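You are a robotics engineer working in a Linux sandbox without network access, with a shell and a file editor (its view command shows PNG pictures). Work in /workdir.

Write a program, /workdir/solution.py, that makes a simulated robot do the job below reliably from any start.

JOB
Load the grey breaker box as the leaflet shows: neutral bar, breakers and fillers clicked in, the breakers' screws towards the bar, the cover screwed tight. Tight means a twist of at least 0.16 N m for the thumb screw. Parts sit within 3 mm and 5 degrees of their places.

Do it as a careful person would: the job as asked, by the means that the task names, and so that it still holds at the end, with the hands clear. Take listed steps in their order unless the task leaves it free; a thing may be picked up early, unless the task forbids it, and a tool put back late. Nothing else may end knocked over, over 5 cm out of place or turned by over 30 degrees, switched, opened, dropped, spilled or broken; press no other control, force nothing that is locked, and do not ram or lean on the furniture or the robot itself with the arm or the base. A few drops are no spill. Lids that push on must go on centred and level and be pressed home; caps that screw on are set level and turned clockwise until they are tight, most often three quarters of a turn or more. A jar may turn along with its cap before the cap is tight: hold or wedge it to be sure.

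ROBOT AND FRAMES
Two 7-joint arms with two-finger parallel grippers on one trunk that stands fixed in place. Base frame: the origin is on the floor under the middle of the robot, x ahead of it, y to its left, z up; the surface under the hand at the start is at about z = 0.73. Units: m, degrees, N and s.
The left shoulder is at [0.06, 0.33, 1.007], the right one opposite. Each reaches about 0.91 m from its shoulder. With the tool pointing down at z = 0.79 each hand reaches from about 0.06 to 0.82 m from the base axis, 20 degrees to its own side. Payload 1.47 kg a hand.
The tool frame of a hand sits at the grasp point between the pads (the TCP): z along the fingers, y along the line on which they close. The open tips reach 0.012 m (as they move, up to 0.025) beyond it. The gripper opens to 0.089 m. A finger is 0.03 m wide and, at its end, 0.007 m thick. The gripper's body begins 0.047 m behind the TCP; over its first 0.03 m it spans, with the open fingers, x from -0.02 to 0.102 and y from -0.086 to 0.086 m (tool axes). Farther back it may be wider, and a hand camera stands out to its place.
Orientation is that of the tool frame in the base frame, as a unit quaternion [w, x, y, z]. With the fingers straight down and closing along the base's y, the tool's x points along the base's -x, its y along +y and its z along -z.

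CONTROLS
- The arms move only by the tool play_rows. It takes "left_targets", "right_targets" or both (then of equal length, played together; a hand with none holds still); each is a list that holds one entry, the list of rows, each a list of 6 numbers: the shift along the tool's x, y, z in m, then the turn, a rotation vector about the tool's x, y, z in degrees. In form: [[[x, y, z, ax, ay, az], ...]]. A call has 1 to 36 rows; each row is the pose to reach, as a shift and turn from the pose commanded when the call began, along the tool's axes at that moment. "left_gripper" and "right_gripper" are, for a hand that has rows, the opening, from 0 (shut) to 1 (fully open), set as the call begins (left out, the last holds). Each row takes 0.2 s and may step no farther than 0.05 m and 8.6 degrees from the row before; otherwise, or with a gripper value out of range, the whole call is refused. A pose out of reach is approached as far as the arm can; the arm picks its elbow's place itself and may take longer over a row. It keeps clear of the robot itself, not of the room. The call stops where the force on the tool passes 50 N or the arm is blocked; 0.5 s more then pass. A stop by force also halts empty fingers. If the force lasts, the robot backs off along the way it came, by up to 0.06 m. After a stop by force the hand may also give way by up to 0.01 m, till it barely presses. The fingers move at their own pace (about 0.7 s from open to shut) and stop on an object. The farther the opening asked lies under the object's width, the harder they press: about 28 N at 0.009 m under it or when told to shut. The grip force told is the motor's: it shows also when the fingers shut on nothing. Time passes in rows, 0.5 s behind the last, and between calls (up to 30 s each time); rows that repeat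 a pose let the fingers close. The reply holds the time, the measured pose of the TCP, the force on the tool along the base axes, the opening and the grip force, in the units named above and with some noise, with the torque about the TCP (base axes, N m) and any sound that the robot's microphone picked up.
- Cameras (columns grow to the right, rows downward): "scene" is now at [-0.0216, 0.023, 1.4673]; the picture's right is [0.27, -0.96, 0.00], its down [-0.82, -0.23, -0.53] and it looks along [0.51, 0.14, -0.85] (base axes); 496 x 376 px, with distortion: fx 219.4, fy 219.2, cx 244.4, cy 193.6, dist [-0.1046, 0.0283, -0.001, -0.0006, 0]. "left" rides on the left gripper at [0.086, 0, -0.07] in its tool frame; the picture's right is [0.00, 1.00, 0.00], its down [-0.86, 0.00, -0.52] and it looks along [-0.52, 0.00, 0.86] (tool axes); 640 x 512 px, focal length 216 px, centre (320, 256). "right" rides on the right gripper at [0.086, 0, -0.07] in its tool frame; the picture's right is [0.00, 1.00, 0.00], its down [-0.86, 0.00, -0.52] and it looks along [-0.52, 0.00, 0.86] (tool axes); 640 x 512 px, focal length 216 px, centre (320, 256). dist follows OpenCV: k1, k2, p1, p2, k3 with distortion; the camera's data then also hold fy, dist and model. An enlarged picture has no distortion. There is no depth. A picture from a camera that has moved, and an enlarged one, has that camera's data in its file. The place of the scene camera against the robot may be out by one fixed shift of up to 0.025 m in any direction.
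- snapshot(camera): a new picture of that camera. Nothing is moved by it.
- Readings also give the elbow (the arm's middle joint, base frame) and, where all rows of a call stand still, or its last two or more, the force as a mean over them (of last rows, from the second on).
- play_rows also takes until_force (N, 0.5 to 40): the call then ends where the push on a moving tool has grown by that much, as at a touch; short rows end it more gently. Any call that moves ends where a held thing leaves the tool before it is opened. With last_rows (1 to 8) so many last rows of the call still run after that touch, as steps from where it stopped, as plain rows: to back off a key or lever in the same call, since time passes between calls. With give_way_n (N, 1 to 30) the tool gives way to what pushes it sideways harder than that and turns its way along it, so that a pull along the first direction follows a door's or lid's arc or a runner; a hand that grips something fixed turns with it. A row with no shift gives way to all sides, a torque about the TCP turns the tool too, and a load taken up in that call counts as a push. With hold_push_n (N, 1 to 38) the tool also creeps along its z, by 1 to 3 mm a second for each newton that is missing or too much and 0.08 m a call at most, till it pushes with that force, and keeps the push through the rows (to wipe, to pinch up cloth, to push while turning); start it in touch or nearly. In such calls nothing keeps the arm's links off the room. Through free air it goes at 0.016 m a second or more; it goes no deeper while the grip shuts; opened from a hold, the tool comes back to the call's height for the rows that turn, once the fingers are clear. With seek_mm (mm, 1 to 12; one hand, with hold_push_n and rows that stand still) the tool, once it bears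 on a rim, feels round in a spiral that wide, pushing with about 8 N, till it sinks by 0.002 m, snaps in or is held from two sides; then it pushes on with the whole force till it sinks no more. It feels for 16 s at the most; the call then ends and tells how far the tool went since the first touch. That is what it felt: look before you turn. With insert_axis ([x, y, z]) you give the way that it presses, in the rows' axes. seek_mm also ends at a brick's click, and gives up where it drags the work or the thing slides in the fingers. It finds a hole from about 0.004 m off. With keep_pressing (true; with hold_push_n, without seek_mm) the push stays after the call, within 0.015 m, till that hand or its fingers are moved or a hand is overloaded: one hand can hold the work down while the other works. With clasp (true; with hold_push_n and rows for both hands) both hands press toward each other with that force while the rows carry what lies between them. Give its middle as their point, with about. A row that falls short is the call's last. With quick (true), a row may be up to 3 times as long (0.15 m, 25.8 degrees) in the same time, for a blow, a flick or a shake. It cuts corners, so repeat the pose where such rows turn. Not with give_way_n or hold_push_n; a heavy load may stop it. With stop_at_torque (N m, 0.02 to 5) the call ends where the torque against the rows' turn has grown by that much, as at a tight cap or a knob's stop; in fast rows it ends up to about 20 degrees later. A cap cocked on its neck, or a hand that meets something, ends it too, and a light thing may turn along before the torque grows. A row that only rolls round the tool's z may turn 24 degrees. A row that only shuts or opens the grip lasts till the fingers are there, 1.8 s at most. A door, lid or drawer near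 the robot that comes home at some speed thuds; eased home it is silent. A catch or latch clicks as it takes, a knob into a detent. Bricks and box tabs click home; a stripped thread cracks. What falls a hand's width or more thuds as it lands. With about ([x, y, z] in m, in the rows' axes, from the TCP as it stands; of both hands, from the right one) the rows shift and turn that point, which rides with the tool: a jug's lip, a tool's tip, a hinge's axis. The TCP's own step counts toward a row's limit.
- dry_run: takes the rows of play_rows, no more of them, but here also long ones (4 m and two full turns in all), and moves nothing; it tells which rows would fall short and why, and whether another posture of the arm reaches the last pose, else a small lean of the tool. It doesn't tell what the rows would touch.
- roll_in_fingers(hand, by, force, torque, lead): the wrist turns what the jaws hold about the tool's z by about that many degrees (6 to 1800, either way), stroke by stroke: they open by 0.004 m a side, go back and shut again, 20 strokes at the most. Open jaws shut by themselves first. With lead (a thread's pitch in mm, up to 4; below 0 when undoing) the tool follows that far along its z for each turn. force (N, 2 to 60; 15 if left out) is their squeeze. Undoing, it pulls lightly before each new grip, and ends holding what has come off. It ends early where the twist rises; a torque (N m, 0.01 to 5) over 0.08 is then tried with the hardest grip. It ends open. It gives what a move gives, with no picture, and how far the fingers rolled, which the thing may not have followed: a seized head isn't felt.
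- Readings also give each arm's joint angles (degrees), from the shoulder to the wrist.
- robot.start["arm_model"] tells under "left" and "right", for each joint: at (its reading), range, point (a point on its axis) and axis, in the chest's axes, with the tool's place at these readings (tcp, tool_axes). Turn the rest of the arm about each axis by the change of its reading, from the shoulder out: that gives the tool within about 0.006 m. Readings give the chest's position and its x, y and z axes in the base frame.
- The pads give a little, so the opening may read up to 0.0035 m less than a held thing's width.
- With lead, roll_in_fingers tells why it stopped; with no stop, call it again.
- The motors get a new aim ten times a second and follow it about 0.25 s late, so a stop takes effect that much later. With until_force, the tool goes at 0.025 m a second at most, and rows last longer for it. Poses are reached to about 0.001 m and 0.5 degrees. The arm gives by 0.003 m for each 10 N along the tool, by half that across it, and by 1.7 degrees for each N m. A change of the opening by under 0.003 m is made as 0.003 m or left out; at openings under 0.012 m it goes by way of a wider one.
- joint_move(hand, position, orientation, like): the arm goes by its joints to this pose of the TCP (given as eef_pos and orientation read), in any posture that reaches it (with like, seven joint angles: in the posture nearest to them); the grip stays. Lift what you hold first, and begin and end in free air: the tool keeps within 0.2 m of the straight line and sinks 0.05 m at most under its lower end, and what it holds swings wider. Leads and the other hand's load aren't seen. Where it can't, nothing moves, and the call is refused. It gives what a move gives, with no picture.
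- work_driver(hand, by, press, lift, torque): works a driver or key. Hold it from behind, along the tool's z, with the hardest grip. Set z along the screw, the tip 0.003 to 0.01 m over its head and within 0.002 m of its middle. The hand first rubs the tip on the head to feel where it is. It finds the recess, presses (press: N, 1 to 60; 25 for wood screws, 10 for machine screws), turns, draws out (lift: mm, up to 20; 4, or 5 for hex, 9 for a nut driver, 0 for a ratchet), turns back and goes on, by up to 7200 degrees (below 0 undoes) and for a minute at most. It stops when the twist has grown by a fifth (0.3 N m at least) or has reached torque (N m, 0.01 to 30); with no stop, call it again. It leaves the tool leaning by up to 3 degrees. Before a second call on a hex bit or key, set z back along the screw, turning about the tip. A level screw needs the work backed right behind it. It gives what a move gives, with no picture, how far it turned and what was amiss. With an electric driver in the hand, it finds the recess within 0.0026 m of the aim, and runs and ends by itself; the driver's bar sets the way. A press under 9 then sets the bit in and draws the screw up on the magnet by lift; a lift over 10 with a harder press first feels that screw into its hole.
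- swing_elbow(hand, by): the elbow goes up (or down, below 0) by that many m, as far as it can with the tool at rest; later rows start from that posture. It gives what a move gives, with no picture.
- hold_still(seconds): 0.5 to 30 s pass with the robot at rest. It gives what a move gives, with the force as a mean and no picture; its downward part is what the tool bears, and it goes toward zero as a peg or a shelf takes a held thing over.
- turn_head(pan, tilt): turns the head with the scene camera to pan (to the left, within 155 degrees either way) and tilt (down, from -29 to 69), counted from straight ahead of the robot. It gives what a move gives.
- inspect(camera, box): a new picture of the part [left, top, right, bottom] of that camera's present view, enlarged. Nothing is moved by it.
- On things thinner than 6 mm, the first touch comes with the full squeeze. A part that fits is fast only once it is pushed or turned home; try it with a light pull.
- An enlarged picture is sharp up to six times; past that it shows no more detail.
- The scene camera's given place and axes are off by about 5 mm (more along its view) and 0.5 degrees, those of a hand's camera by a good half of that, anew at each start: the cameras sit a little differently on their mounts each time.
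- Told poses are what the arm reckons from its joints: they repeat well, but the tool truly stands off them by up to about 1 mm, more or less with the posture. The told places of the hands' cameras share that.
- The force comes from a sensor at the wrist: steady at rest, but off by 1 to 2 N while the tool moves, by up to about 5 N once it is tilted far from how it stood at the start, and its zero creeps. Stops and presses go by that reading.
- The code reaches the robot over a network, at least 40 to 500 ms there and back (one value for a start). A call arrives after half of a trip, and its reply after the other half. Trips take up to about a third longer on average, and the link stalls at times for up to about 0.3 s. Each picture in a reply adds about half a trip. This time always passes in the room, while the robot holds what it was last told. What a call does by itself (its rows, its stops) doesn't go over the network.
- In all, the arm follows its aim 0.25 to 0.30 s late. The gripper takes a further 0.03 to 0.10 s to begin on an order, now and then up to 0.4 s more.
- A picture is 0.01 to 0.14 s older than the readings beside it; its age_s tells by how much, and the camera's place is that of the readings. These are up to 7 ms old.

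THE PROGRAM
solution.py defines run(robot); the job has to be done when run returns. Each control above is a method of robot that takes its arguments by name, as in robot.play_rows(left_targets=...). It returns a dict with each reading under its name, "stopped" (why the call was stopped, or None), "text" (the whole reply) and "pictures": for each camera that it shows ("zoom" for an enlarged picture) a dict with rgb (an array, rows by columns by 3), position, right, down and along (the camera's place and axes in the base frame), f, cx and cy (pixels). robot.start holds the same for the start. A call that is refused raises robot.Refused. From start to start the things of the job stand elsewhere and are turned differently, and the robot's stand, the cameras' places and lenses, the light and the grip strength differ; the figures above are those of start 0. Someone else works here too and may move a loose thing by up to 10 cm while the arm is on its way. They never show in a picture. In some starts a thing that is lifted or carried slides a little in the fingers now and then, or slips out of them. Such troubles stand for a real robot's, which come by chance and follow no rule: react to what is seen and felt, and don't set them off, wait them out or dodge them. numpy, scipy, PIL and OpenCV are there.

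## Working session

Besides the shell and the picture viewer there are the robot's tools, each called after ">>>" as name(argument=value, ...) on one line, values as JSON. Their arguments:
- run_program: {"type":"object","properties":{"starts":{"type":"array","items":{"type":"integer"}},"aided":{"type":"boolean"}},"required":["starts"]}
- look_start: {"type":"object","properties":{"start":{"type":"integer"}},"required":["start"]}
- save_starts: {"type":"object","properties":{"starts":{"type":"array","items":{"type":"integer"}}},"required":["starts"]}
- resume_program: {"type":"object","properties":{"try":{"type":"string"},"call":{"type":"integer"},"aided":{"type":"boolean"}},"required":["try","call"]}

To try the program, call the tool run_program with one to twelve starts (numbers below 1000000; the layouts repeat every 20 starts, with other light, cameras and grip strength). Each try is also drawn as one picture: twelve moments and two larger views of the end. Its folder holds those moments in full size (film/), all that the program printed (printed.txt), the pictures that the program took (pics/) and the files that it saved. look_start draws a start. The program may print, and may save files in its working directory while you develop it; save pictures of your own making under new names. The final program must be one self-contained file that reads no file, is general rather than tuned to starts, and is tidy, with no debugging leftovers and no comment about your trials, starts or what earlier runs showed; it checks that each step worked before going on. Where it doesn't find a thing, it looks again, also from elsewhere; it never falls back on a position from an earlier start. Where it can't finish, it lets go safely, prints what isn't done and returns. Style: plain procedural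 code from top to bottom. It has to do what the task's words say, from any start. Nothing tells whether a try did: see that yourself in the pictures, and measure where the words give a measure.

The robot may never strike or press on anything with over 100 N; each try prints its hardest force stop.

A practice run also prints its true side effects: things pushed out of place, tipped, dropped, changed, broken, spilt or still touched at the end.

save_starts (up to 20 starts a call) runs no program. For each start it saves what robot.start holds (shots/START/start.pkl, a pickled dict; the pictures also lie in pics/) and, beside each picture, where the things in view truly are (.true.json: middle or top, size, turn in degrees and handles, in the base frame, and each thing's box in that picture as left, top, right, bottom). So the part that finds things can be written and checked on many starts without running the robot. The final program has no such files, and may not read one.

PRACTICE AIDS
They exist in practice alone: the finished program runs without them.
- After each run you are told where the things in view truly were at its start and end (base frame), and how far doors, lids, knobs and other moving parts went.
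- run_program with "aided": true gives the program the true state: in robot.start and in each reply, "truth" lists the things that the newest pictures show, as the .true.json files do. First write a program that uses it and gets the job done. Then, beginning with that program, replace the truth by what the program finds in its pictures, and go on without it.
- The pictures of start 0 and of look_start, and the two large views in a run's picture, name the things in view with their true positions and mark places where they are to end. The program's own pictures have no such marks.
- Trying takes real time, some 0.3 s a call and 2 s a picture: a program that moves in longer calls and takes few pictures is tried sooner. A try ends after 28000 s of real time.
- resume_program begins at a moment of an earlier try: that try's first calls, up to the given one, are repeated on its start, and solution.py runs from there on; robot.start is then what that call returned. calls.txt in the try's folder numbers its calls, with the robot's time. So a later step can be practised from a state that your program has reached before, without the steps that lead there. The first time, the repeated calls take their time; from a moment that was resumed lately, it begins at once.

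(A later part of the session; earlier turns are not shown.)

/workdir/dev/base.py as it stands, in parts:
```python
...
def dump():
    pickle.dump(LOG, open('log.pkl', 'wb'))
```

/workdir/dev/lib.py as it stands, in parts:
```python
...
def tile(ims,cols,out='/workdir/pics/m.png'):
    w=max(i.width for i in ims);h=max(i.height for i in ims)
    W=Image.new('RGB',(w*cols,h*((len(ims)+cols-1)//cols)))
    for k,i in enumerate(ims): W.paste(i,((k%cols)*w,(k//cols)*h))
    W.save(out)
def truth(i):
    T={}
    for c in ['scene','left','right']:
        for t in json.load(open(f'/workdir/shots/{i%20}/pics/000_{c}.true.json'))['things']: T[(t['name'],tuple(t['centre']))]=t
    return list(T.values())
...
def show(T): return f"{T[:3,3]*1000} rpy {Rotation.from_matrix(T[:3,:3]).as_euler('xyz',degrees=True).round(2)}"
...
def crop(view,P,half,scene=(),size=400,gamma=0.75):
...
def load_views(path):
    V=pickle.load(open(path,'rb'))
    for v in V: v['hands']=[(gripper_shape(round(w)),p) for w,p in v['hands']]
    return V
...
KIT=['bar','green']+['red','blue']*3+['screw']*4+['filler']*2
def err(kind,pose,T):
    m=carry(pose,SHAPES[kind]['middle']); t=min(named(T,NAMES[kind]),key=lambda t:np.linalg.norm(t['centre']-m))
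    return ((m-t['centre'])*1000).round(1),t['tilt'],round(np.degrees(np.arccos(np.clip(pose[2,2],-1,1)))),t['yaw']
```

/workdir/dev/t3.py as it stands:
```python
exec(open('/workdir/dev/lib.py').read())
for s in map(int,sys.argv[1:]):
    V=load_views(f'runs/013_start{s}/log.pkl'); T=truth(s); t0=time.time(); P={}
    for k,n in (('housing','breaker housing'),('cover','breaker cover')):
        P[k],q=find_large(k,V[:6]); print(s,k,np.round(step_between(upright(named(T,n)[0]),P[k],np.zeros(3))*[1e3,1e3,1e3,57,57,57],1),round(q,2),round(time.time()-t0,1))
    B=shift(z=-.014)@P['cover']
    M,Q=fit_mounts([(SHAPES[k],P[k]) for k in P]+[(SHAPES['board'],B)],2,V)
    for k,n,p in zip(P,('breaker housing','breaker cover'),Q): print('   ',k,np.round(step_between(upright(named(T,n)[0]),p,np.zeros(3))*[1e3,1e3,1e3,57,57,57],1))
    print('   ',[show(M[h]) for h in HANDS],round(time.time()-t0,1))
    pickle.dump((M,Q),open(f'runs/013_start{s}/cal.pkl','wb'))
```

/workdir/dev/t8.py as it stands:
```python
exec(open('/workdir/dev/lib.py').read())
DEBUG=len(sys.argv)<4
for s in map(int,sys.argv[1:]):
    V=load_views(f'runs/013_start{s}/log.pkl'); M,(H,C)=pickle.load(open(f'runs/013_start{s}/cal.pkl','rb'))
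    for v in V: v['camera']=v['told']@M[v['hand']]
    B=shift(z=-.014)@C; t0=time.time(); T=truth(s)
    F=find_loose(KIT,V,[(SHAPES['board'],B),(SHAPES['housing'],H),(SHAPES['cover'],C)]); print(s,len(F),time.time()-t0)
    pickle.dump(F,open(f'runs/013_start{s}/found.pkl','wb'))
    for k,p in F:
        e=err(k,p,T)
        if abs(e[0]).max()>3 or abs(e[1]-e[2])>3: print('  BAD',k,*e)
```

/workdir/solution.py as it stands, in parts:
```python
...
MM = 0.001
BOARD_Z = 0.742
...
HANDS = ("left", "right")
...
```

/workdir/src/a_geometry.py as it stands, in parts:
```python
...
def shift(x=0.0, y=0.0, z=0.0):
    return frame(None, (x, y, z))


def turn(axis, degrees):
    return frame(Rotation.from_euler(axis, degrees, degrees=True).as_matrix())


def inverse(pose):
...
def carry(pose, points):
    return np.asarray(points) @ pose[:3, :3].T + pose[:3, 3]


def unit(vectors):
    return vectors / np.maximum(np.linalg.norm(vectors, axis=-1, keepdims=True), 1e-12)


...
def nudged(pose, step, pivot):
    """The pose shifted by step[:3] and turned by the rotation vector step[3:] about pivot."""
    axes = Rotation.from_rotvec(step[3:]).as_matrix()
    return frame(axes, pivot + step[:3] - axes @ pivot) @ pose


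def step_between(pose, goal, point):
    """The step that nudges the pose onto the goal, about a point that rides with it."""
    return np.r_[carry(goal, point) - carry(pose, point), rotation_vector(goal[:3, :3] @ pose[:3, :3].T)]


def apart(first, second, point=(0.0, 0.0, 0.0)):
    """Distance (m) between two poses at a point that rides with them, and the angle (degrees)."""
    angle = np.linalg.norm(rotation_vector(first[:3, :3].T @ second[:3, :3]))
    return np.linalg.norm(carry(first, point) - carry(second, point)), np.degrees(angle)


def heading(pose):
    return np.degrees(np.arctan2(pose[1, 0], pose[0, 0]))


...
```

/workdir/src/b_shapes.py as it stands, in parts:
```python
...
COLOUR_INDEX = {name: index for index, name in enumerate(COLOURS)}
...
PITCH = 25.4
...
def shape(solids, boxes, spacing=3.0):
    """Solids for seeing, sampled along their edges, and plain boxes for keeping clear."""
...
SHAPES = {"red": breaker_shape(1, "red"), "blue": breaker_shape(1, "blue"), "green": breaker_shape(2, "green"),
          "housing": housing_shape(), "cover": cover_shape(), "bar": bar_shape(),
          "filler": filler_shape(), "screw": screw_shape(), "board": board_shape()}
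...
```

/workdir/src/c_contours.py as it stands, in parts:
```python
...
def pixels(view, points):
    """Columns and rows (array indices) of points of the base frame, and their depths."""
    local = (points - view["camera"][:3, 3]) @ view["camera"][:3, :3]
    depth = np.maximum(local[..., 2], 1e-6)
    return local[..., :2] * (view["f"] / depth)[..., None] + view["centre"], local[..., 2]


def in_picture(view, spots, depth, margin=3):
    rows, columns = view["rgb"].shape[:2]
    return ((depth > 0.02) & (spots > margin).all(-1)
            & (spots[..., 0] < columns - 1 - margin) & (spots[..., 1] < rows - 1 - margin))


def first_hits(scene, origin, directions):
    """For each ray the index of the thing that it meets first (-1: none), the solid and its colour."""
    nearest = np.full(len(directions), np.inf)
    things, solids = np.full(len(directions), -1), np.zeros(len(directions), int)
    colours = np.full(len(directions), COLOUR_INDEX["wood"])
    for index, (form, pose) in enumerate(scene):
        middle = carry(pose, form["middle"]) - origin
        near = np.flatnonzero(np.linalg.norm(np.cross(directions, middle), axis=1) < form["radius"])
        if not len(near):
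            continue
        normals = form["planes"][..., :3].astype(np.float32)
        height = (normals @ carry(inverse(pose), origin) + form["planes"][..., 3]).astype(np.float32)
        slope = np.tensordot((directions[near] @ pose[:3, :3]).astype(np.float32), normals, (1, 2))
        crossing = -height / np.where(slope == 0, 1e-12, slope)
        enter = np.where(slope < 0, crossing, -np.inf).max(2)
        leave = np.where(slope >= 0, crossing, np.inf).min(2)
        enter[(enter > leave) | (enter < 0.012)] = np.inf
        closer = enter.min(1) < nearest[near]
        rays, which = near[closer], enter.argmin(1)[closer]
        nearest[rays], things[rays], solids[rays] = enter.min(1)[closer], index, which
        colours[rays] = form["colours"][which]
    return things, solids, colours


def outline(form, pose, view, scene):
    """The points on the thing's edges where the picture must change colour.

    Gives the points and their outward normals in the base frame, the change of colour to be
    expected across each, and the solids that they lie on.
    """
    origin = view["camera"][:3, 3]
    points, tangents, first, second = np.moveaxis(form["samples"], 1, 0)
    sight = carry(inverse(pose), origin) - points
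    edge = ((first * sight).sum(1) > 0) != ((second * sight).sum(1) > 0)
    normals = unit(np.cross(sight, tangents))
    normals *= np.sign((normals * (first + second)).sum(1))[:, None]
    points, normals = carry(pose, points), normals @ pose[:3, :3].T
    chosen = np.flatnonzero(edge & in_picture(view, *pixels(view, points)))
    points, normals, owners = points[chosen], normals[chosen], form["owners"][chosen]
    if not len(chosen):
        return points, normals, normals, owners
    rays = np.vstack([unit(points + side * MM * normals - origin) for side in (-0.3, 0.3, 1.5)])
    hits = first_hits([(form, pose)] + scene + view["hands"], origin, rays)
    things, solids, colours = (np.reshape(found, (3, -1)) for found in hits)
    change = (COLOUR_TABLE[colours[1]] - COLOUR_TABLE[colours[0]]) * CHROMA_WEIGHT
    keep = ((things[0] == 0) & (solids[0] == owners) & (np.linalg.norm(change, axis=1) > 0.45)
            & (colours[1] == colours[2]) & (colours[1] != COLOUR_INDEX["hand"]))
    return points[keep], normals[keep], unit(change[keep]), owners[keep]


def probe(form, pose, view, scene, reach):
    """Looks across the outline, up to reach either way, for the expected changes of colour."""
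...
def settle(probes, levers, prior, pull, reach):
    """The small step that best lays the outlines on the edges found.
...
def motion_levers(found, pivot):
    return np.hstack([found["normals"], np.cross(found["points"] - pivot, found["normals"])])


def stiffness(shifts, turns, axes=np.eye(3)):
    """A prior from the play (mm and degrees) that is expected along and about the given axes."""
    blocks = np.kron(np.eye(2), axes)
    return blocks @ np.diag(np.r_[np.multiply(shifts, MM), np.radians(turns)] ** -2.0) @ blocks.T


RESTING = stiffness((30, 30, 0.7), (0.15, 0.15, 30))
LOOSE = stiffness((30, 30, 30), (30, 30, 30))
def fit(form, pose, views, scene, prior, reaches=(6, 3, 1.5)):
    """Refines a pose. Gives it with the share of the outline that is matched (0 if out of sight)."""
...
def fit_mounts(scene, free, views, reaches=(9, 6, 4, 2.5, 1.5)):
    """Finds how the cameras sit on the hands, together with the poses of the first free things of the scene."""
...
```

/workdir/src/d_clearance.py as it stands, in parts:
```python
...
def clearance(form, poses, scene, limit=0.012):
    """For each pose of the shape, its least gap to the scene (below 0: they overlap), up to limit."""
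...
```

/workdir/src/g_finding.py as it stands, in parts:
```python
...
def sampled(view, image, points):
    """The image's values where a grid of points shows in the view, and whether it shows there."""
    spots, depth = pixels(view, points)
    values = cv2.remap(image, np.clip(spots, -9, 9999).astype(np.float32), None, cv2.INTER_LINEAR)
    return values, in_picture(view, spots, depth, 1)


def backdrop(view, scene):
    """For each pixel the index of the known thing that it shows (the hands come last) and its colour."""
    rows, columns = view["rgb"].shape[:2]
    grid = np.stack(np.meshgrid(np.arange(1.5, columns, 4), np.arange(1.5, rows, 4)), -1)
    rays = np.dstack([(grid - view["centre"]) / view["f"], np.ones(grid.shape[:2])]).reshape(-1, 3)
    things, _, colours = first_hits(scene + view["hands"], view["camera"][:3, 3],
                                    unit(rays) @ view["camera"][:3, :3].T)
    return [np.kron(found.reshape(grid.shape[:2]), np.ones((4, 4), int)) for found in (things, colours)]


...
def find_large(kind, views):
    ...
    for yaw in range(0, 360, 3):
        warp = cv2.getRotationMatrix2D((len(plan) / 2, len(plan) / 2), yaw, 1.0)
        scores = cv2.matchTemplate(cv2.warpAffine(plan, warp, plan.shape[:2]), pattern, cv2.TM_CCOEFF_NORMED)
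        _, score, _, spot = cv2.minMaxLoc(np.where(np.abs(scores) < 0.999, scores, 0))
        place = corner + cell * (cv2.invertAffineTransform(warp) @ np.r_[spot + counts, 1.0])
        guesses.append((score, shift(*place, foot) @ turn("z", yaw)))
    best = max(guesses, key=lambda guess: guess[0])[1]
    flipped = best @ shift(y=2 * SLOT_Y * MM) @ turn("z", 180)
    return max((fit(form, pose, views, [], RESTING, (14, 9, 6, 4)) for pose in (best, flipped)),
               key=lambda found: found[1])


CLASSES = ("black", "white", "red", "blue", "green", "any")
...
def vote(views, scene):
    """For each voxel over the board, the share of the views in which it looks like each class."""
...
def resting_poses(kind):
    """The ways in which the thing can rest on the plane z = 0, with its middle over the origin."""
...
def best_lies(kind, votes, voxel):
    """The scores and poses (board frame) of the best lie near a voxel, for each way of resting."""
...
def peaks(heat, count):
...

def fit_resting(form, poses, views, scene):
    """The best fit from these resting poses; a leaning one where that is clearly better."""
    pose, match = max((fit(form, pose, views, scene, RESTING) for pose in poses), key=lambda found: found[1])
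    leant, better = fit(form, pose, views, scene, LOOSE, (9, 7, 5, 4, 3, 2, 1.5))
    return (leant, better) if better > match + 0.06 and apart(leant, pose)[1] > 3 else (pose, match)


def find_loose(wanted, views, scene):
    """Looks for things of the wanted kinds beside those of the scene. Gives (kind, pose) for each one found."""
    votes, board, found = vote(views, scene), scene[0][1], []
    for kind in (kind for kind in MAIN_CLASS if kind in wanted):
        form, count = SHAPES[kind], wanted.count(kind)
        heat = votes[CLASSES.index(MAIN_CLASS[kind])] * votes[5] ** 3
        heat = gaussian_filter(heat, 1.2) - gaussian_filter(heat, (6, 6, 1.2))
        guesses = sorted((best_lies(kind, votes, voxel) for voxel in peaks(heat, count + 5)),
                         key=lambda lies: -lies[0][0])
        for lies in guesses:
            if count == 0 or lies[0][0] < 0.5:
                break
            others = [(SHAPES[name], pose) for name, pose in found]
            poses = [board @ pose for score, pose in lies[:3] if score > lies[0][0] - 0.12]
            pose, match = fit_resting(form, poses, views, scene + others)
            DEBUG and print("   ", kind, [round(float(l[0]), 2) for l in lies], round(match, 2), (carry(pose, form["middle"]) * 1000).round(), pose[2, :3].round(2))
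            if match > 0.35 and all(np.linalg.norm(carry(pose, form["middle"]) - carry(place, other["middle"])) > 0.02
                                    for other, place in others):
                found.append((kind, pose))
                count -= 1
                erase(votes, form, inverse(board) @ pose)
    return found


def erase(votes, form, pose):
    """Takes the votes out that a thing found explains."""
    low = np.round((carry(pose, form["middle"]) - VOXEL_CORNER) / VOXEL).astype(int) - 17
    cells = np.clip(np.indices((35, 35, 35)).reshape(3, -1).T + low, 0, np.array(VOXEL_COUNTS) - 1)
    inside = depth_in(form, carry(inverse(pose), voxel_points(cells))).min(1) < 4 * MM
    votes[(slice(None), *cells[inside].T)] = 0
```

```bash
cd /workdir && cat > dev/t9.py <<'E'
exec(open('/workdir/dev/lib.py').read())
ims=[]
for s in (22,25):
    V=load_views(f'runs/013_start{s}/log.pkl'); M,(H,C)=pickle.load(open(f'runs/013_start{s}/cal.pkl','rb'))
    for v in V: v['camera']=v['told']@M[v['hand']]
    B=shift(z=-.014)@C; F=pickle.load(open(f'runs/013_start{s}/found.pkl','rb'))
    P=[p for k,p in F if k=='bar'][0]; form=SHAPES['bar']; m=carry(P,form['middle'])
    best=[]
    for r in resting_poses('bar'):
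        for y in (0,180):
            Q,q=fit(form,shift(m[0],m[1],BOARD_Z)@turn('z',heading(P)+y)@r,V,[(SHAPES['board'],B)],RESTING); print(s,show(Q),round(q,2)); best.append((q,Q))
    Q=max(best[2:4],key=lambda b:b[0])[1]
    vs=sorted([v for v in V if in_picture(v,*pixels(v,m),20)],key=lambda v:np.linalg.norm(v['camera'][:3,3]-m))[:4]
    ims+=[crop(v,m,0.07,[(form,Q)],400,1.3) for v in vs]
L=pickle.load(open('runs/007_start15/log.pkl','rb')); print([(i,p['tag']) for i,p in enumerate(L)])
tile(ims,4)
E
python dev/t9.py
```

```text
22 [331.9845 484.6852 741.2501] rpy [ 0.07 -0.01 86.46] 0.75
22 [331.9845 484.6852 741.2501] rpy [ -0.07   0.01 -93.54] 0.75
22 [324.2121 485.5858 747.0667] rpy [89.99  0.01 86.35] 0.56
22 [340.8631 484.4044 746.9028] rpy [ 90.01   0.01 -93.5 ] 0.56
22 [332.3973 484.7428 759.3011] rpy [-179.92   -0.01   86.46] 0.73
22 [332.3973 484.7428 759.3011] rpy [179.92   0.01 -93.54] 0.73
25 [484.6694 563.0808 741.8448] rpy [ -0.    -0.01 -24.09] 0.43
25 [484.6694 563.0808 741.8448] rpy [  0.     0.01 155.91] 0.43
25 [488.1874 572.1043 746.2658] rpy [ 90.01  -0.02 -24.67] 0.53
25 [481.1045 556.3811 746.6848] rpy [ 90.01   0.03 155.05] 0.47
25 [484.5575 563.9252 762.0217] rpy [179.97   0.   -24.26] 0.47
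25 [484.5575 563.9252 762.0217] rpy [-179.97   -0.    155.74] 0.47
[(0, 'cal'), (1, 'bar'), (2, 'dbl'), (3, 'up'), (4, 'cal'), (5, 'bar'), (6, 'dbl'), (7, 'up'), (8, 'cal'), (9, 'bar'), (10, 'dbl'), (11, 'up'), (12, 'cal'), (13, 'bar'), (14, 'dbl'), (15, 'up'), (16, 'cal'), (17, 'bar'), (18, 'dbl'), (19, 'up'), (20, 'cal'), (21, 'cov'), (22, 'cov'), (23, 'cal'), (24, 'cov'), (25, 'cov'), (26, 'cal'), (27, 'cov'), (28, 'cov'), (29, 'cal'), (30, 'cov'), (31, 'cov'), (32, 'cal'), (33, 'cov'), (34, 'cov'), (35, 'cal'), (36, 'cov'), (37, 'cov'), (38, 'cal'), (39, 'lie'), (40, 'fil'), (41, 'scr'), (42, 'fil'), (43, 'cal'), (44, 'lie'), (45, 'fil'), (46, 'scr'), (47, 'fil'), (48, 'cal'), (49, 'lie'), (50, 'fil'), (51, 'scr'), (52, 'fil'), (53, 'cal'), (54, 'lie'), (55, 'fil'), (56, 'scr'), (57, 'fil'), (58, 'cal'), (59, 'lie'), (60, 'fil'), (61, 'scr'), (62, 'fil'), (63, 'grip'), (64, 'grip'), (65, 'grip'), (66, 'own'), (67, 'grip'), (68, 'own'), (69, 'grip'), (70, 'own'), (71, 'grip'), (72, 'own'), (73, 'grip'), (74, 'grip'), (75, 'grip'), (76, 'grip'), (77, 'grip'), (78, 'grip'), (79, 'grip'), (80, 'grip')]
```

View /workdir/pics/m.png

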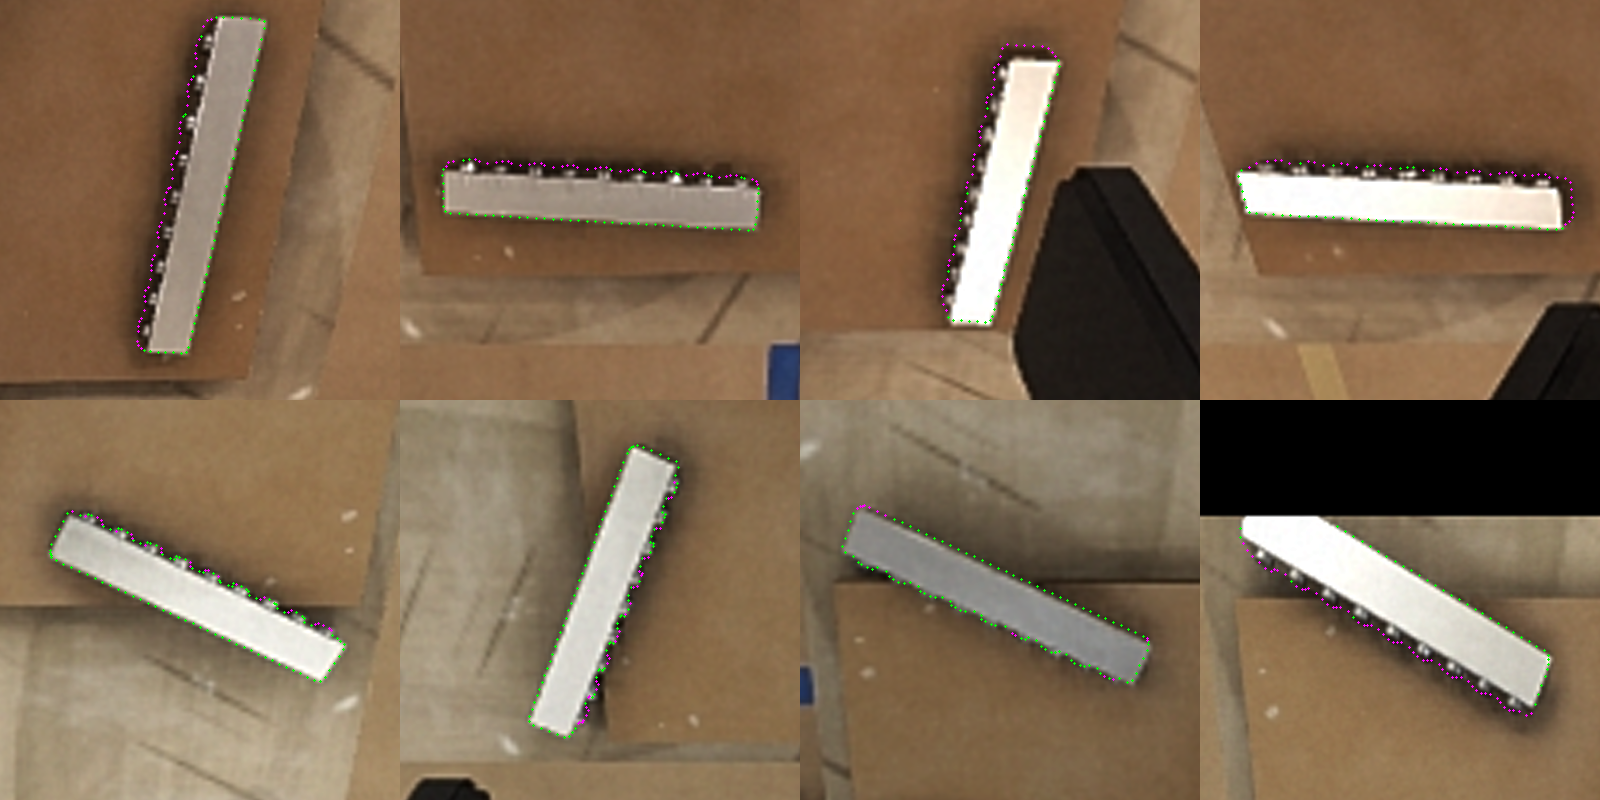

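```bash
cd /workdir && python - <<'E'
s=open('src/c_contours.py').read()
a=s.index('def first_hits'); b=s.index('def outline')
s=s[:a]+'''def first_hits(scene, origin, directions):
    """For each ray the index of the thing that it meets first (-1: none), the solid, its colour and how far."""
    nearest = np.full(len(directions), np.inf)
    things, solids = np.full(len(directions), -1), np.zeros(len(directions), int)
    colours = np.full(len(directions), COLOUR_INDEX["wood"])
    for index, (form, pose) in enumerate(scene):
        middle = carry(pose, form["middle"]) - origin
        near = np.flatnonzero(middle @ middle - (directions @ middle) ** 2 < form["radius"] ** 2)
        if not len(near):
            continue
        normals = form["planes"][..., :3].astype(np.float32)
        height = (normals @ carry(inverse(pose), origin) + form["planes"][..., 3]).astype(np.float32)
        slope = np.tensordot((directions[near] @ pose[:3, :3]).astype(np.float32), normals, (1, 2))
        crossing = -height / np.where(slope == 0, 1e-12, slope)
        entries = np.where(slope < 0, crossing, -np.inf)
        enter = entries.max(2)
        enter[(enter > np.where(slope >= 0, crossing, np.inf).min(2)) | (enter < 0.012)] = np.inf
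        closer = enter.min(1) < nearest[near]
        rays, which = near[closer], enter.argmin(1)[closer]
        nearest[rays], things[rays], solids[rays] = enter.min(1)[closer], index, which
        colours[rays] = form["colours"][which]
        if form is SHAPES["bar"]:
            # Bright metal: the faces that do not look up mirror the board.
            upward = normals[which, entries[closer, which].argmax(1)] @ pose[2, :3] > 0.6
            colours[rays[~upward]] = COLOUR_INDEX["board"]
    return things, solids, colours, nearest


'''+s[b:]
s=s.replace('''    edge = ((first * sight).sum(1) > 0) != ((second * sight).sum(1) > 0)
''','''    facing = 1 * ((first * sight).sum(1) > 0) + 1 * ((second * sight).sum(1) > 0)
    edge = facing > 0 if form is SHAPES["bar"] else facing == 1
''')
s=s.replace("things, solids, colours = (np.reshape(found, (3, -1)) for found in hits)","things, solids, colours, _ = (np.reshape(found, (3, -1)) for found in hits)")
s=s.replace("normals *= np.sign((normals * (first + second)).sum(1))[:, None]","""seen = np.where(((first * sight).sum(1) > 0) & ((facing == 1) | ((first - second) @ pose[2, :3] > 0)), 1, -1)
    inward = np.where(facing == 1, -(normals * (first + second)).sum(1), seen * (normals * (first - second)).sum(1))
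    normals *= -np.sign(inward)[:, None]""")
open('src/c_contours.py','w').write(s)
s=open('src/g_finding.py').read()
s=s.replace('''    things, _, colours = first_hits(scene + view["hands"], view["camera"][:3, 3],
                                    unit(rays) @ view["camera"][:3, :3].T)''','''    things, _, colours, _ = first_hits(scene + view["hands"], view["camera"][:3, 3],
                                       unit(rays) @ view["camera"][:3, :3].T)''')
s=s.replace('''            if count == 0 or lies[0][0] < 0.5:
                break
            others = [(SHAPES[name], pose) for name, pose in found]
            poses = [board @ pose for score, pose in lies[:3] if score > lies[0][0] - 0.12]
''','''            others = [(SHAPES[name], pose) for name, pose in found]
            poses = [board @ pose for score, pose in lies[:3] if score > lies[0][0] - 0.12]
            if count == 0 or lies[0][0] < 0.3 or clearance(form, poses[0], others)[0] < -0.008:
                continue
''')
s=s.replace('''            if match > 0.35 and all(np.linalg.norm(carry(pose, form["middle"]) - carry(place, other["middle"])) > 0.02
                                    for other, place in others):''','''            if match > 0.38:''')
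s+='''

def telltale(kind, pose, views, scene):
    """How much brighter the spots are that tell which way round the thing is, than their counterparts."""
    if kind == "bar":
        pairs = [((k * 11.6, 0, 17.5), ((k + side) * 11.6, 0, 17.5)) for k in range(-3, 4) for side in (-0.5, 0.5)]
    else:
        poles = (-PITCH / 2, PITCH / 2) if kind == "green" else (0.0,)
        pairs = [((x + aside, -30, 47), (x + aside, 30, 47)) for x in poles for aside in (-2, 2)]
        pairs += [((x + aside, -7.5, 69), (x + aside, 7.5, 69)) for x in poles for aside in (-5, 5)]
    points, gains = carry(pose, np.multiply(pairs, MM)), []
    for view in views:
        origin = view["camera"][:3, 3]
        colours, shows = sampled(view, view["rgb"], points)
        sight = (points - origin).reshape(-1, 3)
        things, solids, _, distance = first_hits([(SHAPES[kind], pose)] + scene + view["hands"], origin, unit(sight))
        free = (distance > np.linalg.norm(sight, axis=1)) | ((things == 0) & (solids >= (1 if kind == "bar" else 2)))
        light = np.log(colours.max(2) + 6.0)
        good = (shows & free.reshape(-1, 2)).all(1)
        gains.append(np.where(good, np.clip(light[:, 0] - light[:, 1], -0.7, 0.7), np.nan))
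    return np.array(gains)
'''
open('src/g_finding.py','w').write(s)
E
cat > dev/t10.py <<'E'
exec(open('/workdir/dev/lib.py').read())
import warnings; warnings.simplefilter('ignore')
for s in map(int,sys.argv[1:]):
    V=load_views(f'runs/013_start{s}/log.pkl'); M,(H,C)=pickle.load(open(f'runs/013_start{s}/cal.pkl','rb'))
    for v in V: v['camera']=v['told']@M[v['hand']]
    B=shift(z=-.014)@C; F=pickle.load(open(f'runs/013_start{s}/found.pkl','rb'))
    base=[(SHAPES['board'],B),(SHAPES['housing'],H),(SHAPES['cover'],C)]
    for i,(k,P) in enumerate(F):
        sc=base+[(SHAPES[a],b) for j,(a,b) in enumerate(F) if j!=i]
        if k=='bar':
            for r in range(4):
                Q,q=fit(SHAPES[k],P@shift(z=.008)@turn('x',90*r)@shift(z=-.008),V,sc,RESTING) if r%2==0 else (None,0)
                if Q is not None: g=telltale(k,Q,V,sc); print(s,k,r,show(Q),round(q,2),np.nanmean(g).round(2),np.isfinite(g).sum())
        elif k in('red','blue','green'):
            g=telltale(k,P,V,sc); n=g.shape[1]//2
            print(s,k,P[2,:3].round(1),'screw',np.nanmean(g[:,:n]).round(2),np.isfinite(g[:,:n]).sum(),'toggle',np.nanmean(g[:,n:]).round(2),np.isfinite(g[:,n:]).sum())
E
(python dev/t8.py 22 25 30 31 > /tmp/a.txt &  python dev/t8.py 32 34 39 > /tmp/b.txt; wait); cat /tmp/a.txt /tmp/b.txt; python dev/t10.py 22 25 30 31 32 34 39
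```

```text
22 14 25.283058881759644
25 14 20.905537366867065
  BAD bar [-0.4 -0.5 -1. ] 90 97 -25.0
30 14 24.003556489944458
31 14 17.423296689987183
32 14 19.841230154037476
  BAD green [ 0.4  0.1 -3.2] 90 90 -77.0
  BAD red [ 0.6  0.2 -3.1] 90 90 27.0
  BAD red [ 0.8  0.6 -3.1] 0 0 -89.0
  BAD red [-0.   0.6 -3.1] 0 0 -89.0
  BAD bar [-10.6  -2.1  -3.4] 90 90 -161.0
  BAD screw [ 0.2 -0.3 -3.3] 0 0 -89.0
  BAD screw [ 0.2 -0.1 -3.4] 0 0 -89.0
  BAD screw [ 1.  -0.1 -3.4] 0 0 -89.0
  BAD screw [ 1.1 -0.3 -3.4] 0 0 -89.0
  BAD filler [ 0.1  0.2 -4.7] 0 0 -98.0
  BAD filler [ 1.1  0.3 -4. ] 0 0 166.0
34 14 27.746491193771362
39 14 21.949981689453125
  BAD screw [-72.9 -19.1 -15.5] 0 84 -90.0
  BAD filler [ -0.1  -0.4 -10.8] 0 174 -160.0
22 green [ 1. -0. -0.] screw 0.55 18 toggle 0.26 27
22 red [1.  0.2 0.1] screw 0.68 6 toggle 0.58 14
22 red [ 0. -0.  1.] screw -0.7 16 toggle -0.61 19
22 red [ 0. -0.  1.] screw -0.7 16 toggle -0.64 18
22 blue [ 1.  0. -0.] screw -0.15 1 toggle 0.41 10
22 blue [ 0. -0.  1.] screw -0.7 16 toggle -0.54 18
22 blue [ 0. -0.  1.] screw -0.7 18 toggle -0.53 17
22 bar 0 [340.7823 484.4369 747.0114] rpy [ 90.12   0.05 -93.6 ] 0.89 nan 0
22 bar 2 [324.6373 485.3856 747.1309] rpy [-89.96   0.09 -93.68] 0.82 0.15 119
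25 green [ 1.  0. -0.] screw 0.64 13 toggle 0.45 37
25 red [ 1.  -0.1  0.2] screw 0.5 11 toggle 0.55 18
25 red [ 1.  0. -0.] screw 0.32 13 toggle -0.1 17
25 red [-0.  0.  1.] screw -0.7 22 toggle -0.67 20
25 blue [ 1.  0. -0.] screw -0.12 1 toggle 0.29 17
25 blue [ 1.  0. -0.] screw 0.58 14 toggle 0.44 18
25 blue [ 1. -0.  0.] screw -0.1 1 toggle 0.41 13
25 bar 0 [481.8675 556.2718 747.2005] rpy [ 96.91  -0.35 155.46] 0.8 0.0 14
25 bar 2 [488.6605 571.0166 745.107 ] rpy [-83.16  -0.36 155.42] 0.71 0.15 105
30 green [ 1. -0. -0.] screw 0.4 2 toggle 0.41 11
30 red [ 1.  0. -0.] screw 0.28 9 toggle -0.18 19
30 red [-0. -0.  1.] screw -0.7 18 toggle -0.59 19
30 red [0. 0. 1.] screw 0.7 18 toggle 0.57 18
30 blue [ 1.  0. -0.] screw 0.7 12 toggle nan 0
30 blue [-0.  0.  1.] screw -0.7 16 toggle -0.49 17
30 blue [-0.  0.  1.] screw -0.7 20 toggle -0.51 19
30 bar 0 [381.8113 543.8785 747.2203] rpy [  90.     -0.02 -106.18] 0.91 nan 0
30 bar 2 [366.0423 548.4999 747.2975] rpy [ -90.03   -0.03 -106.38] 0.63 -0.01 104
31 green [ 1.  0. -0.] screw 0.62 18 toggle 0.29 30
31 red [ 1. -0. -0.] screw 0.66 12 toggle 0.36 18
31 red [ 1.  0. -0.] screw 0.19 10 toggle -0.0 14
31 red [-0.  0.  1.] screw -0.67 14 toggle -0.69 15
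31 blue [ 1. -0.  0.] screw 0.66 4 toggle 0.56 16
31 blue [ 0. -0.  1.] screw 0.64 16 toggle 0.63 18
31 blue [ 0. -0.  1.] screw 0.66 14 toggle 0.55 16
31 bar 0 [323.7437 406.8419 746.4857] rpy [ 90.06  -0.13 165.22] 0.7 0.01 51
31 bar 2 [327.837  422.6177 746.4531] rpy [-89.97  -0.17 165.17] 0.69 -0.04 124
32 green [ 1. -0.  0.] screw 0.45 12 toggle 0.39 18
32 red [ 1.  0. -0.] screw -0.5 4 toggle 0.24 15
32 red [0. 0. 1.] screw -0.7 22 toggle -0.63 22
32 red [0. 0. 1.] screw -0.7 23 toggle -0.65 20
32 blue [0. 0. 1.] screw -0.7 22 toggle -0.52 22
32 blue [-0. -0.  1.] screw 0.7 24 toggle 0.62 23
32 blue [0. 0. 1.] screw -0.7 24 toggle -0.55 23
32 bar 0 [470.4297 455.3841 743.6014] rpy [  89.98   -0.01 -160.86] 0.6 0.19 56
32 bar 2 [465.8284 471.0461 743.5944] rpy [ -90.06   -0.02 -160.9 ] 0.53 -0.0 57
34 green [ 1. -0. -0.] screw nan 0 toggle 0.6 8
34 red [ 1. -0. -0.] screw 0.63 7 toggle 0.49 11
34 red [ 1. -0. -0.] screw nan 0 toggle 0.38 10
34 red [-0. -0.  1.] screw -0.7 13 toggle -0.68 14
34 blue [1. 0. 0.] screw 0.6 12 toggle 0.1 14
34 blue [0. 0. 1.] screw 0.7 18 toggle 0.61 20
34 blue [0. 0. 1.] screw 0.7 15 toggle 0.47 18
34 bar 0 [324.6428 585.9945 744.2745] rpy [  90.07   -0.05 -170.91] 0.88 0.22 14
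34 bar 2 [321.9778 602.1504 744.1405] rpy [ -89.96   -0.06 -170.98] 0.57 -0.01 105
39 green [ 1. -0. -0.] screw 0.7 15 toggle 0.54 26
39 red [ 1. -0. -0.] screw 0.68 10 toggle 0.5 22
39 red [ 1. -0. -0.] screw 0.39 9 toggle 0.35 17
39 red [0. 0. 1.] screw -0.7 14 toggle -0.66 17
39 blue [0. 0. 1.] screw -0.7 14 toggle -0.56 16
39 blue [-0. -0.  1.] screw 0.7 16 toggle 0.62 20
39 blue [0. 0. 1.] screw -0.7 16 toggle -0.59 20
39 bar 0 [314.9947 380.2163 745.9417] rpy [ 90.06  -0.17 120.64] 0.73 -0.02 101
39 bar 2 [329.0945 388.7367 745.8897] rpy [-89.97  -0.2  120.61] 0.82 -0.08 79
```

```bash
cd /workdir && python - <<'E'
s=open('src/c_contours.py').read()
s=s.replace('RESTING = stiffness((30, 30, 0.7), (0.15, 0.15, 30))','RESTING = stiffness((30, 30, 0.05), (0.02, 0.02, 30))\nABOUT_RESTING = stiffness((30, 30, 0.7), (0.15, 0.15, 30))')
open('src/c_contours.py','w').write(s)
s=open('src/g_finding.py').read()
s=s.replace('''    return max((fit(form, pose, views, [], RESTING, (14, 9, 6, 4)) for pose in (best, flipped)),
               key=lambda found: found[1])''','''    pose, match = max((fit(form, pose, views, [], ABOUT_RESTING, (14, 9, 6, 4)) for pose in (best, flipped)),
                      key=lambda found: found[1])
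    return shift(*pose[:2, 3], foot) @ turn("z", heading(pose)), match''')
open('src/g_finding.py','w').write(s)
E
(python dev/t3.py 22 25 30 31 > /tmp/a.txt &  python dev/t3.py 32 34 39 > /tmp/b.txt; wait); cat /tmp/a.txt /tmp/b.txt | grep -v "^[0-9]"
```

```text
    housing [-0.1  0.5  0.  -0.  -0.   0.4]
    cover [ 0.3  0.6 -0.   0.   0.   0.4]
    ['[-0.1152  0.3495  1.2347] rpy [-0.1  -0.2   0.08]', '[-0.0306 -0.898  -3.92  ] rpy [ 0.23 -0.33 -0.09]'] 19.7
    housing [-0.6 -0.5  0.   0.  -0.   0.4]
    cover [-0.6 -0.6 -0.  -0.   0.   0. ]
    ['[ 1.2989 -0.8309  2.1882] rpy [-0.45  0.14 -0.23]', '[ 1.5138 -1.1027 -4.0579] rpy [-0.62  0.19  0.12]'] 18.0
    housing [ 0.5  0.2  0.   0.  -0.   0.2]
    cover [ 0.2 -0.  -0.  -0.   0.   0.1]
    ['[-1.1678 -1.0902 -1.4132] rpy [-0.36 -0.05 -0.18]', '[-0.5455 -5.7335  2.1963] rpy [-0.16  0.12  0.  ]'] 15.4
    housing [-1.5 -0.7  0.   0.  -0.   0.2]
    cover [-2.  -0.5 -0.   0.   0.  -0. ]
    ['[-1.9527  5.606   0.4397] rpy [ 0.51 -0.12  0.45]', '[ 1.4188 -3.0731 -2.867 ] rpy [-0.2  -0.03 -0.5 ]'] 10.0
    housing [ 0.6  0.1  0.   0.  -0.   0.4]
    cover [ 1.1  0.2 -0.   0.   0.  -0.1]
    ['[ 1.7971  1.5962 -4.5905] rpy [ 0.05  0.03 -0.04]', '[-0.9797 -0.0242 -5.3091] rpy [-0.26 -0.28 -0.09]'] 19.3
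    housing [-0.1  0.4  0.   0.  -0.   0.2]
    cover [ 0.  -0.1 -0.   0.   0.  -0.1]
    ['[ 1.3525  1.3025 -7.9499] rpy [ 0.1  -0.19  0.22]', '[ 1.6754 -3.566   1.4225] rpy [-0.06 -0.21  0.17]'] 17.2
    housing [-0.  -0.6  0.   0.  -0.  -0.1]
    cover [-0.1 -0.5 -0.   0.   0.   0. ]
    ['[-0.2249 -0.867  -7.4055] rpy [ 0.15 -0.18  0.05]', '[ 1.0907 -0.6537 -2.6518] rpy [ 0.11 -0.28  0.11]'] 17.6
```

```bash
cd /workdir && python - <<'E'
s=open('src/g_finding.py').read()
a=s.index('def fit_resting'); b=s.index('def erase')
s=s[:a]+'''def fit_resting(form, poses, views, scene):
    """The best fit from these resting poses; a leaning one where that is clearly better."""
    pose, match = max((fit(form, pose, views, scene, RESTING) for pose in poses), key=lambda found: found[1])
    if match > 0.8 or match < 0.15:
        return pose, match
    leant, better = fit(form, pose, views, scene, LOOSE, (9, 7, 5, 4, 3, 2, 1.5))
    return (leant, better) if better > match + 0.08 and apart(leant, pose)[1] > 3 else (pose, match)


def find_loose(wanted, views, scene):
    """Looks for things of the wanted kinds beside those of the scene. Gives (kind, pose) for each one found."""
    votes, board = vote(views, scene), scene[0][1]
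    wanted, scene, found = list(wanted), list(scene), []
    for least in (0.6, 0.4):
        for kind in (kind for kind in MAIN_CLASS if kind in wanted):
            form = SHAPES[kind]
            heat = votes[CLASSES.index(MAIN_CLASS[kind])] * votes[5] ** 3
            heat = gaussian_filter(heat, 1.2) - gaussian_filter(heat, (6, 6, 1.2))
            guesses = [best_lies(kind, votes, voxel) for voxel in peaks(heat, wanted.count(kind) + 5)]
            for lies in sorted(guesses, key=lambda lies: -lies[0][0]):
                poses = [board @ pose for score, pose in lies[:3] if score > max(lies[0][0] - 0.12, 0.3)]
                if kind not in wanted or not poses or clearance(form, poses[0], scene[1:])[0] < -0.008:
                    continue
                near = [view for view in views if in_picture(view, *pixels(view, carry(poses[0], form["middle"])))]
                pose, match = fit_resting(form, poses, near, scene)
                DEBUG and print("   ", kind, [round(float(l[0]), 2) for l in lies], round(match, 2), (carry(pose, form["middle"]) * 1000).round(), pose[2, :3].round(2))
                if match > (least if MAIN_CLASS[kind] == "black" else 0.4):
                    wanted.remove(kind)
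                    found.append((kind, pose))
                    scene.append((form, pose))
                    erase(votes, form, inverse(board) @ pose)
    return found


'''+s[b:]
open('src/g_finding.py','w').write(s)
E
cat > dev/t11.py <<'E'
exec(open('/workdir/dev/lib.py').read())
for s in map(int,sys.argv[1:]):
    V=load_views(f'runs/013_start{s}/log.pkl'); M,(H,C)=pickle.load(open(f'runs/013_start{s}/cal.pkl','rb'))
    for v in V: v['camera']=v['told']@M[v['hand']]
    B=shift(z=-.014)@C; t0=time.time(); T=truth(s)
    F=find_loose(KIT,V,[(SHAPES['board'],B),(SHAPES['housing'],H),(SHAPES['cover'],C)]); print(s,len(F),time.time()-t0)
    F=[('housing',H),('cover',C)]+F
    e0=np.array([err(k,p,T)[0] for k,p in F])
    M,Q=fit_mounts([(SHAPES[k],p) for k,p in F]+[(SHAPES['board'],B)],len(F),V)
    F=[(k,q) for (k,_),q in zip(F,Q)]
    e=np.array([err(k,p,T)[0] for k,p in F])
    print('   before',e0.mean(0).round(1),e0.std(0).round(1),'after',e.mean(0).round(1),e.std(0).round(1),round(time.time()-t0),[show(M[h]) for h in HANDS])
    pickle.dump((M,F),open(f'runs/013_start{s}/found.pkl','wb'))
    for k,p in F:
        e=err(k,p,T)
        if abs(e[0]).max()>1.6 or abs(e[1]-e[2])>3: print('  BAD',k,*e)
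E
export OMP_NUM_THREADS=1 OPENBLAS_NUM_THREADS=1; (python dev/t11.py 22 25 30 31 > /tmp/a.txt &  python dev/t11.py 32 34 39 > /tmp/b.txt; wait); cat /tmp/a.txt /tmp/b.txt
```

```text
22 14 16.543139457702637
   before [-0.   0.3  0.2] [0.4 0.3 0.3] after [0.  0.3 0.2] [0.4 0.3 0.3] 25 ['[-0.1519  0.198   1.2835] rpy [-0.12 -0.19  0.09]', '[-0.0316 -0.9569 -3.9233] rpy [ 0.22 -0.32 -0.07]']
25 14 12.895840167999268
   before [-0.6 -0.4  0.3] [0.3 0.4 0.2] after [-0.5 -0.4  0.4] [0.3 0.4 0.2] 19 ['[ 1.308  -0.7933  2.5791] rpy [-0.42  0.14 -0.28]', '[ 1.1679 -0.9143 -4.3019] rpy [-0.59  0.24  0.09]']
  BAD bar [-1.2 -1.8 -0. ] 90 90 -25.0
30 14 15.505742311477661
   before [ 0.7 -0.1  0.4] [0.6 0.3 0.2] after [ 0.8 -0.2  0.3] [0.6 0.3 0.2] 23 ['[-1.7022 -1.2896 -0.9513] rpy [-0.36  0.04 -0.16]', '[-0.986  -5.0109  1.5238] rpy [-0.08  0.19  0.04]']
31 14 17.524274349212646
   before [-1.3 -0.8  0.3] [1.  0.7 0.2] after [-0.9 -0.9  0.3] [0.8 0.5 0.2] 25 ['[-2.1065  5.1017  0.5742] rpy [ 0.48 -0.04  0.35]', '[ 1.2506 -2.1458 -3.4435] rpy [-0.09 -0.04 -0.27]']
  BAD cover [-1.9 -0.5  0.5] 0 0 -90.0
  BAD green [-2.3 -0.1  0.1] 90 90 103.0
  BAD red [-1.7 -0.8  0.4] 90 90 76.0
  BAD bar [-1.8  0.  -0. ] 90 90 -15.0
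  BAD filler [-0.  -1.9  0.5] 0 0 -65.0
  BAD filler [-0.2 -1.7  0.5] 0 0 -70.0
32 14 14.55267858505249
   before [-0.2  0.1  0.3] [2.7 0.6 0.2] after [-0.2  0.1  0.3] [2.7 0.6 0.2] 21 ['[ 1.8401  1.6672 -4.2881] rpy [ 0.08  0.02 -0.04]', '[-1.0132  0.1396 -5.2186] rpy [-0.23 -0.27 -0.12]']
  BAD bar [-10.5  -2.1   0. ] 90 90 -161.0
34 14 16.016878843307495
   before [0.1 0.6 0.3] [0.3 0.4 0.2] after [0.1 0.6 0.3] [0.3 0.4 0.2] 24 ['[ 1.1927  1.4667 -7.9707] rpy [ 0.12 -0.17  0.25]', '[ 0.951  -3.1843  1.2548] rpy [-0.01 -0.07  0.16]']
39 14 14.758301973342896
   before [ 0.2 -0.5  0.3] [0.3 0.1 0.2] after [ 0.2 -0.5  0.3] [0.3 0.1 0.1] 21 ['[-0.102  -0.8968 -7.3792] rpy [ 0.15 -0.21  0.04]', '[ 0.8699 -0.6496 -2.8293] rpy [ 0.12 -0.24  0.13]']
```

```bash
cd /workdir && cat > dev/t12.py <<'E'
exec(open('/workdir/dev/lib.py').read())
s=int(sys.argv[1])
V=load_views(f'runs/013_start{s}/log.pkl'); M,F=pickle.load(open(f'runs/013_start{s}/found.pkl','rb')); T=truth(s)
for v in V: v['camera']=v['told']@M[v['hand']]
sc=[(SHAPES[k],p) for k,p in F]+[(SHAPES['board'],shift(z=-.014)@F[1][1])]
# per view: free camera
for i,v in enumerate(V):
    c0=v['camera'].copy()
    for reach in (0.004,0.002,0.0015):
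        pr=[probe(*sc[j],v,sc[:j]+sc[j+1:],reach) for j in range(len(F))]; pr=[p for p in pr if p]
        L=np.vstack([-motion_levers(p,v['camera'][:3,3]) for p in pr])
        st,m=settle(pr,L,stiffness((3,3,3),(1,1,1)),step_between(v['camera'],c0,np.zeros(3)),reach)
        v['camera']=nudged(v['camera'],st,v['camera'][:3,3])
    g=c0[:3,3]+c0[:3,2]*(c0[2,3]-0.76)/-c0[2,2]
    print(i,v['hand'],len(m),m.mean().round(2),(step_between(c0,v['camera'],np.zeros(3))*[1e3,1e3,1e3,57,57,57]).round(2),'at board',(step_between(c0,v['camera'],carry(inverse(c0),g))[:3]*1e3).round(1),v['q'],v['f'])
E
python dev/t12.py 31
```

```text
0 left 1633 0.75 [-0.76 -0.14  0.37 -0.04 -0.22  0.09] at board [ 0.6 -0.4  0.5] [ 35.5   6.1 -11.6 105.5  -8.5  72.5 116.8] 216.1
1 right 674 0.81 [ 1.18  0.87  0.61 -0.16  0.06  0.06] at board [ 0.7 -0.   0.3] [ 33.3  -2.7 -29.1 116.1 -12.7  67.5  99.3] 216.1
2 left 1129 0.79 [-1.67 -1.35  0.43  0.19 -0.23  0.02] at board [-0.4 -0.3  0. ] [ 24.1  -2.2 -20.4 115.9 -11.5  67.4  98.3] 216.1
3 right 1228 0.81 [-0.02  0.46 -0.48 -0.03  0.07  0.04] at board [-0.5  0.3 -0.5] [ 40.9   5.7 -18.3 106.3  -7.8  72.3 115.3] 216.1
4 left 614 0.83 [-1.69 -1.17  0.88  0.29 -0.1   0.06] at board [-1.   0.4  0.3] [ 10.3   3.9 -31.9 110.4  -8.1  62.9  71.9] 216.1
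5 right 1769 0.72 [ 0.03 -0.4  -1.25  0.17  0.24 -0.02] at board [-1.3  0.5 -0.9] [ 47.5  23.5 -11.1  81.9  -3.6  80.8 127.6] 216.1
6 left 1073 0.76 [-1.94 -2.12 -0.7   0.29 -0.39 -0.01] at board [-0.  -0.7 -1.3] [ 15.8 -47.3 -32.7 156.4 -26.3  55.8   2.7] 216.1
7 right 2023 0.71 [ 0.66 -0.57 -0.39  0.16  0.31 -0.01] at board [-0.8  0.3  0.1] [ 51.4 -10.6  -1.1 133.4 -12.1  50.2  57.6] 216.1
8 left 1728 0.73 [-0.27 -1.05  0.15  0.07 -0.07 -0.  ] at board [ 0.1 -0.7  0. ] [ 29.1 -41.1 -10.3 157.3 -13.7  53.1  28. ] 216.1
9 right 1289 0.76 [ 0.71 -0.51 -0.58  0.08  0.12  0.03] at board [ 0.1 -0.2 -0.4] [ 42.9 -36.8 -14.5 154.  -18.3  53.   40.5] 216.1
10 left 2021 0.75 [ 0.73 -1.05  1.11  0.02  0.07  0.06] at board [ 0.4 -1.   1.2] [ 39.  -18.5   6.  141.3  -8.8  48.7  50.4] 216.1
11 right 759 0.81 [ 1.58  0.23  1.04 -0.16  0.07 -0.  ] at board [ 1.2 -0.5  1.2] [ 28.  -51.8 -34.2 157.6 -31.3  59.5  16.2] 216.1
12 left 1669 0.72 [ 0.26 -1.44 -0.23  0.24 -0.26  0.14] at board [ 1.2 -0.3  0.3] [ 47.6 -12.9 -23.2 133.4   2.6  55.2 -66.9] 216.1
13 right 408 0.87 [ 0.94  0.54  0.28 -0.1   0.09 -0.  ] at board [0.5 0.1 0.5] [ 67.1 -45.7 -63.4 135.5 -34.4  70.7 -65.9] 216.1
14 left 1010 0.75 [-1.03 -0.91 -0.77  0.22 -0.42  0.01] at board [ 1.   0.2 -0.3] [ 37.4 -23.2 -37.8 138.5  -6.8  60.  -84.4] 216.1
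15 right 988 0.71 [ 1.38  0.77 -0.42 -0.06  0.4   0.05] at board [-0.4  0.5 -0.3] [ 87.  -31.4 -61.2 134.5 -23.4  59.8 -49.7] 216.1
16 left 456 0.74 [-0.93 -1.8  -1.4   0.46 -0.24  0.1 ] at board [ 0.   0.4 -0.5] [  34.1  -15.1  -59.1  127.3   -6.4   63.8 -111. ] 216.1
17 right 1680 0.68 [-0.24  1.09 -0.81  0.02  0.33 -0.  ] at board [-1.8  1.2 -0.8] [112.1  11.9 -76.1 116.9  21.5  57.4 -64.5] 216.1
```

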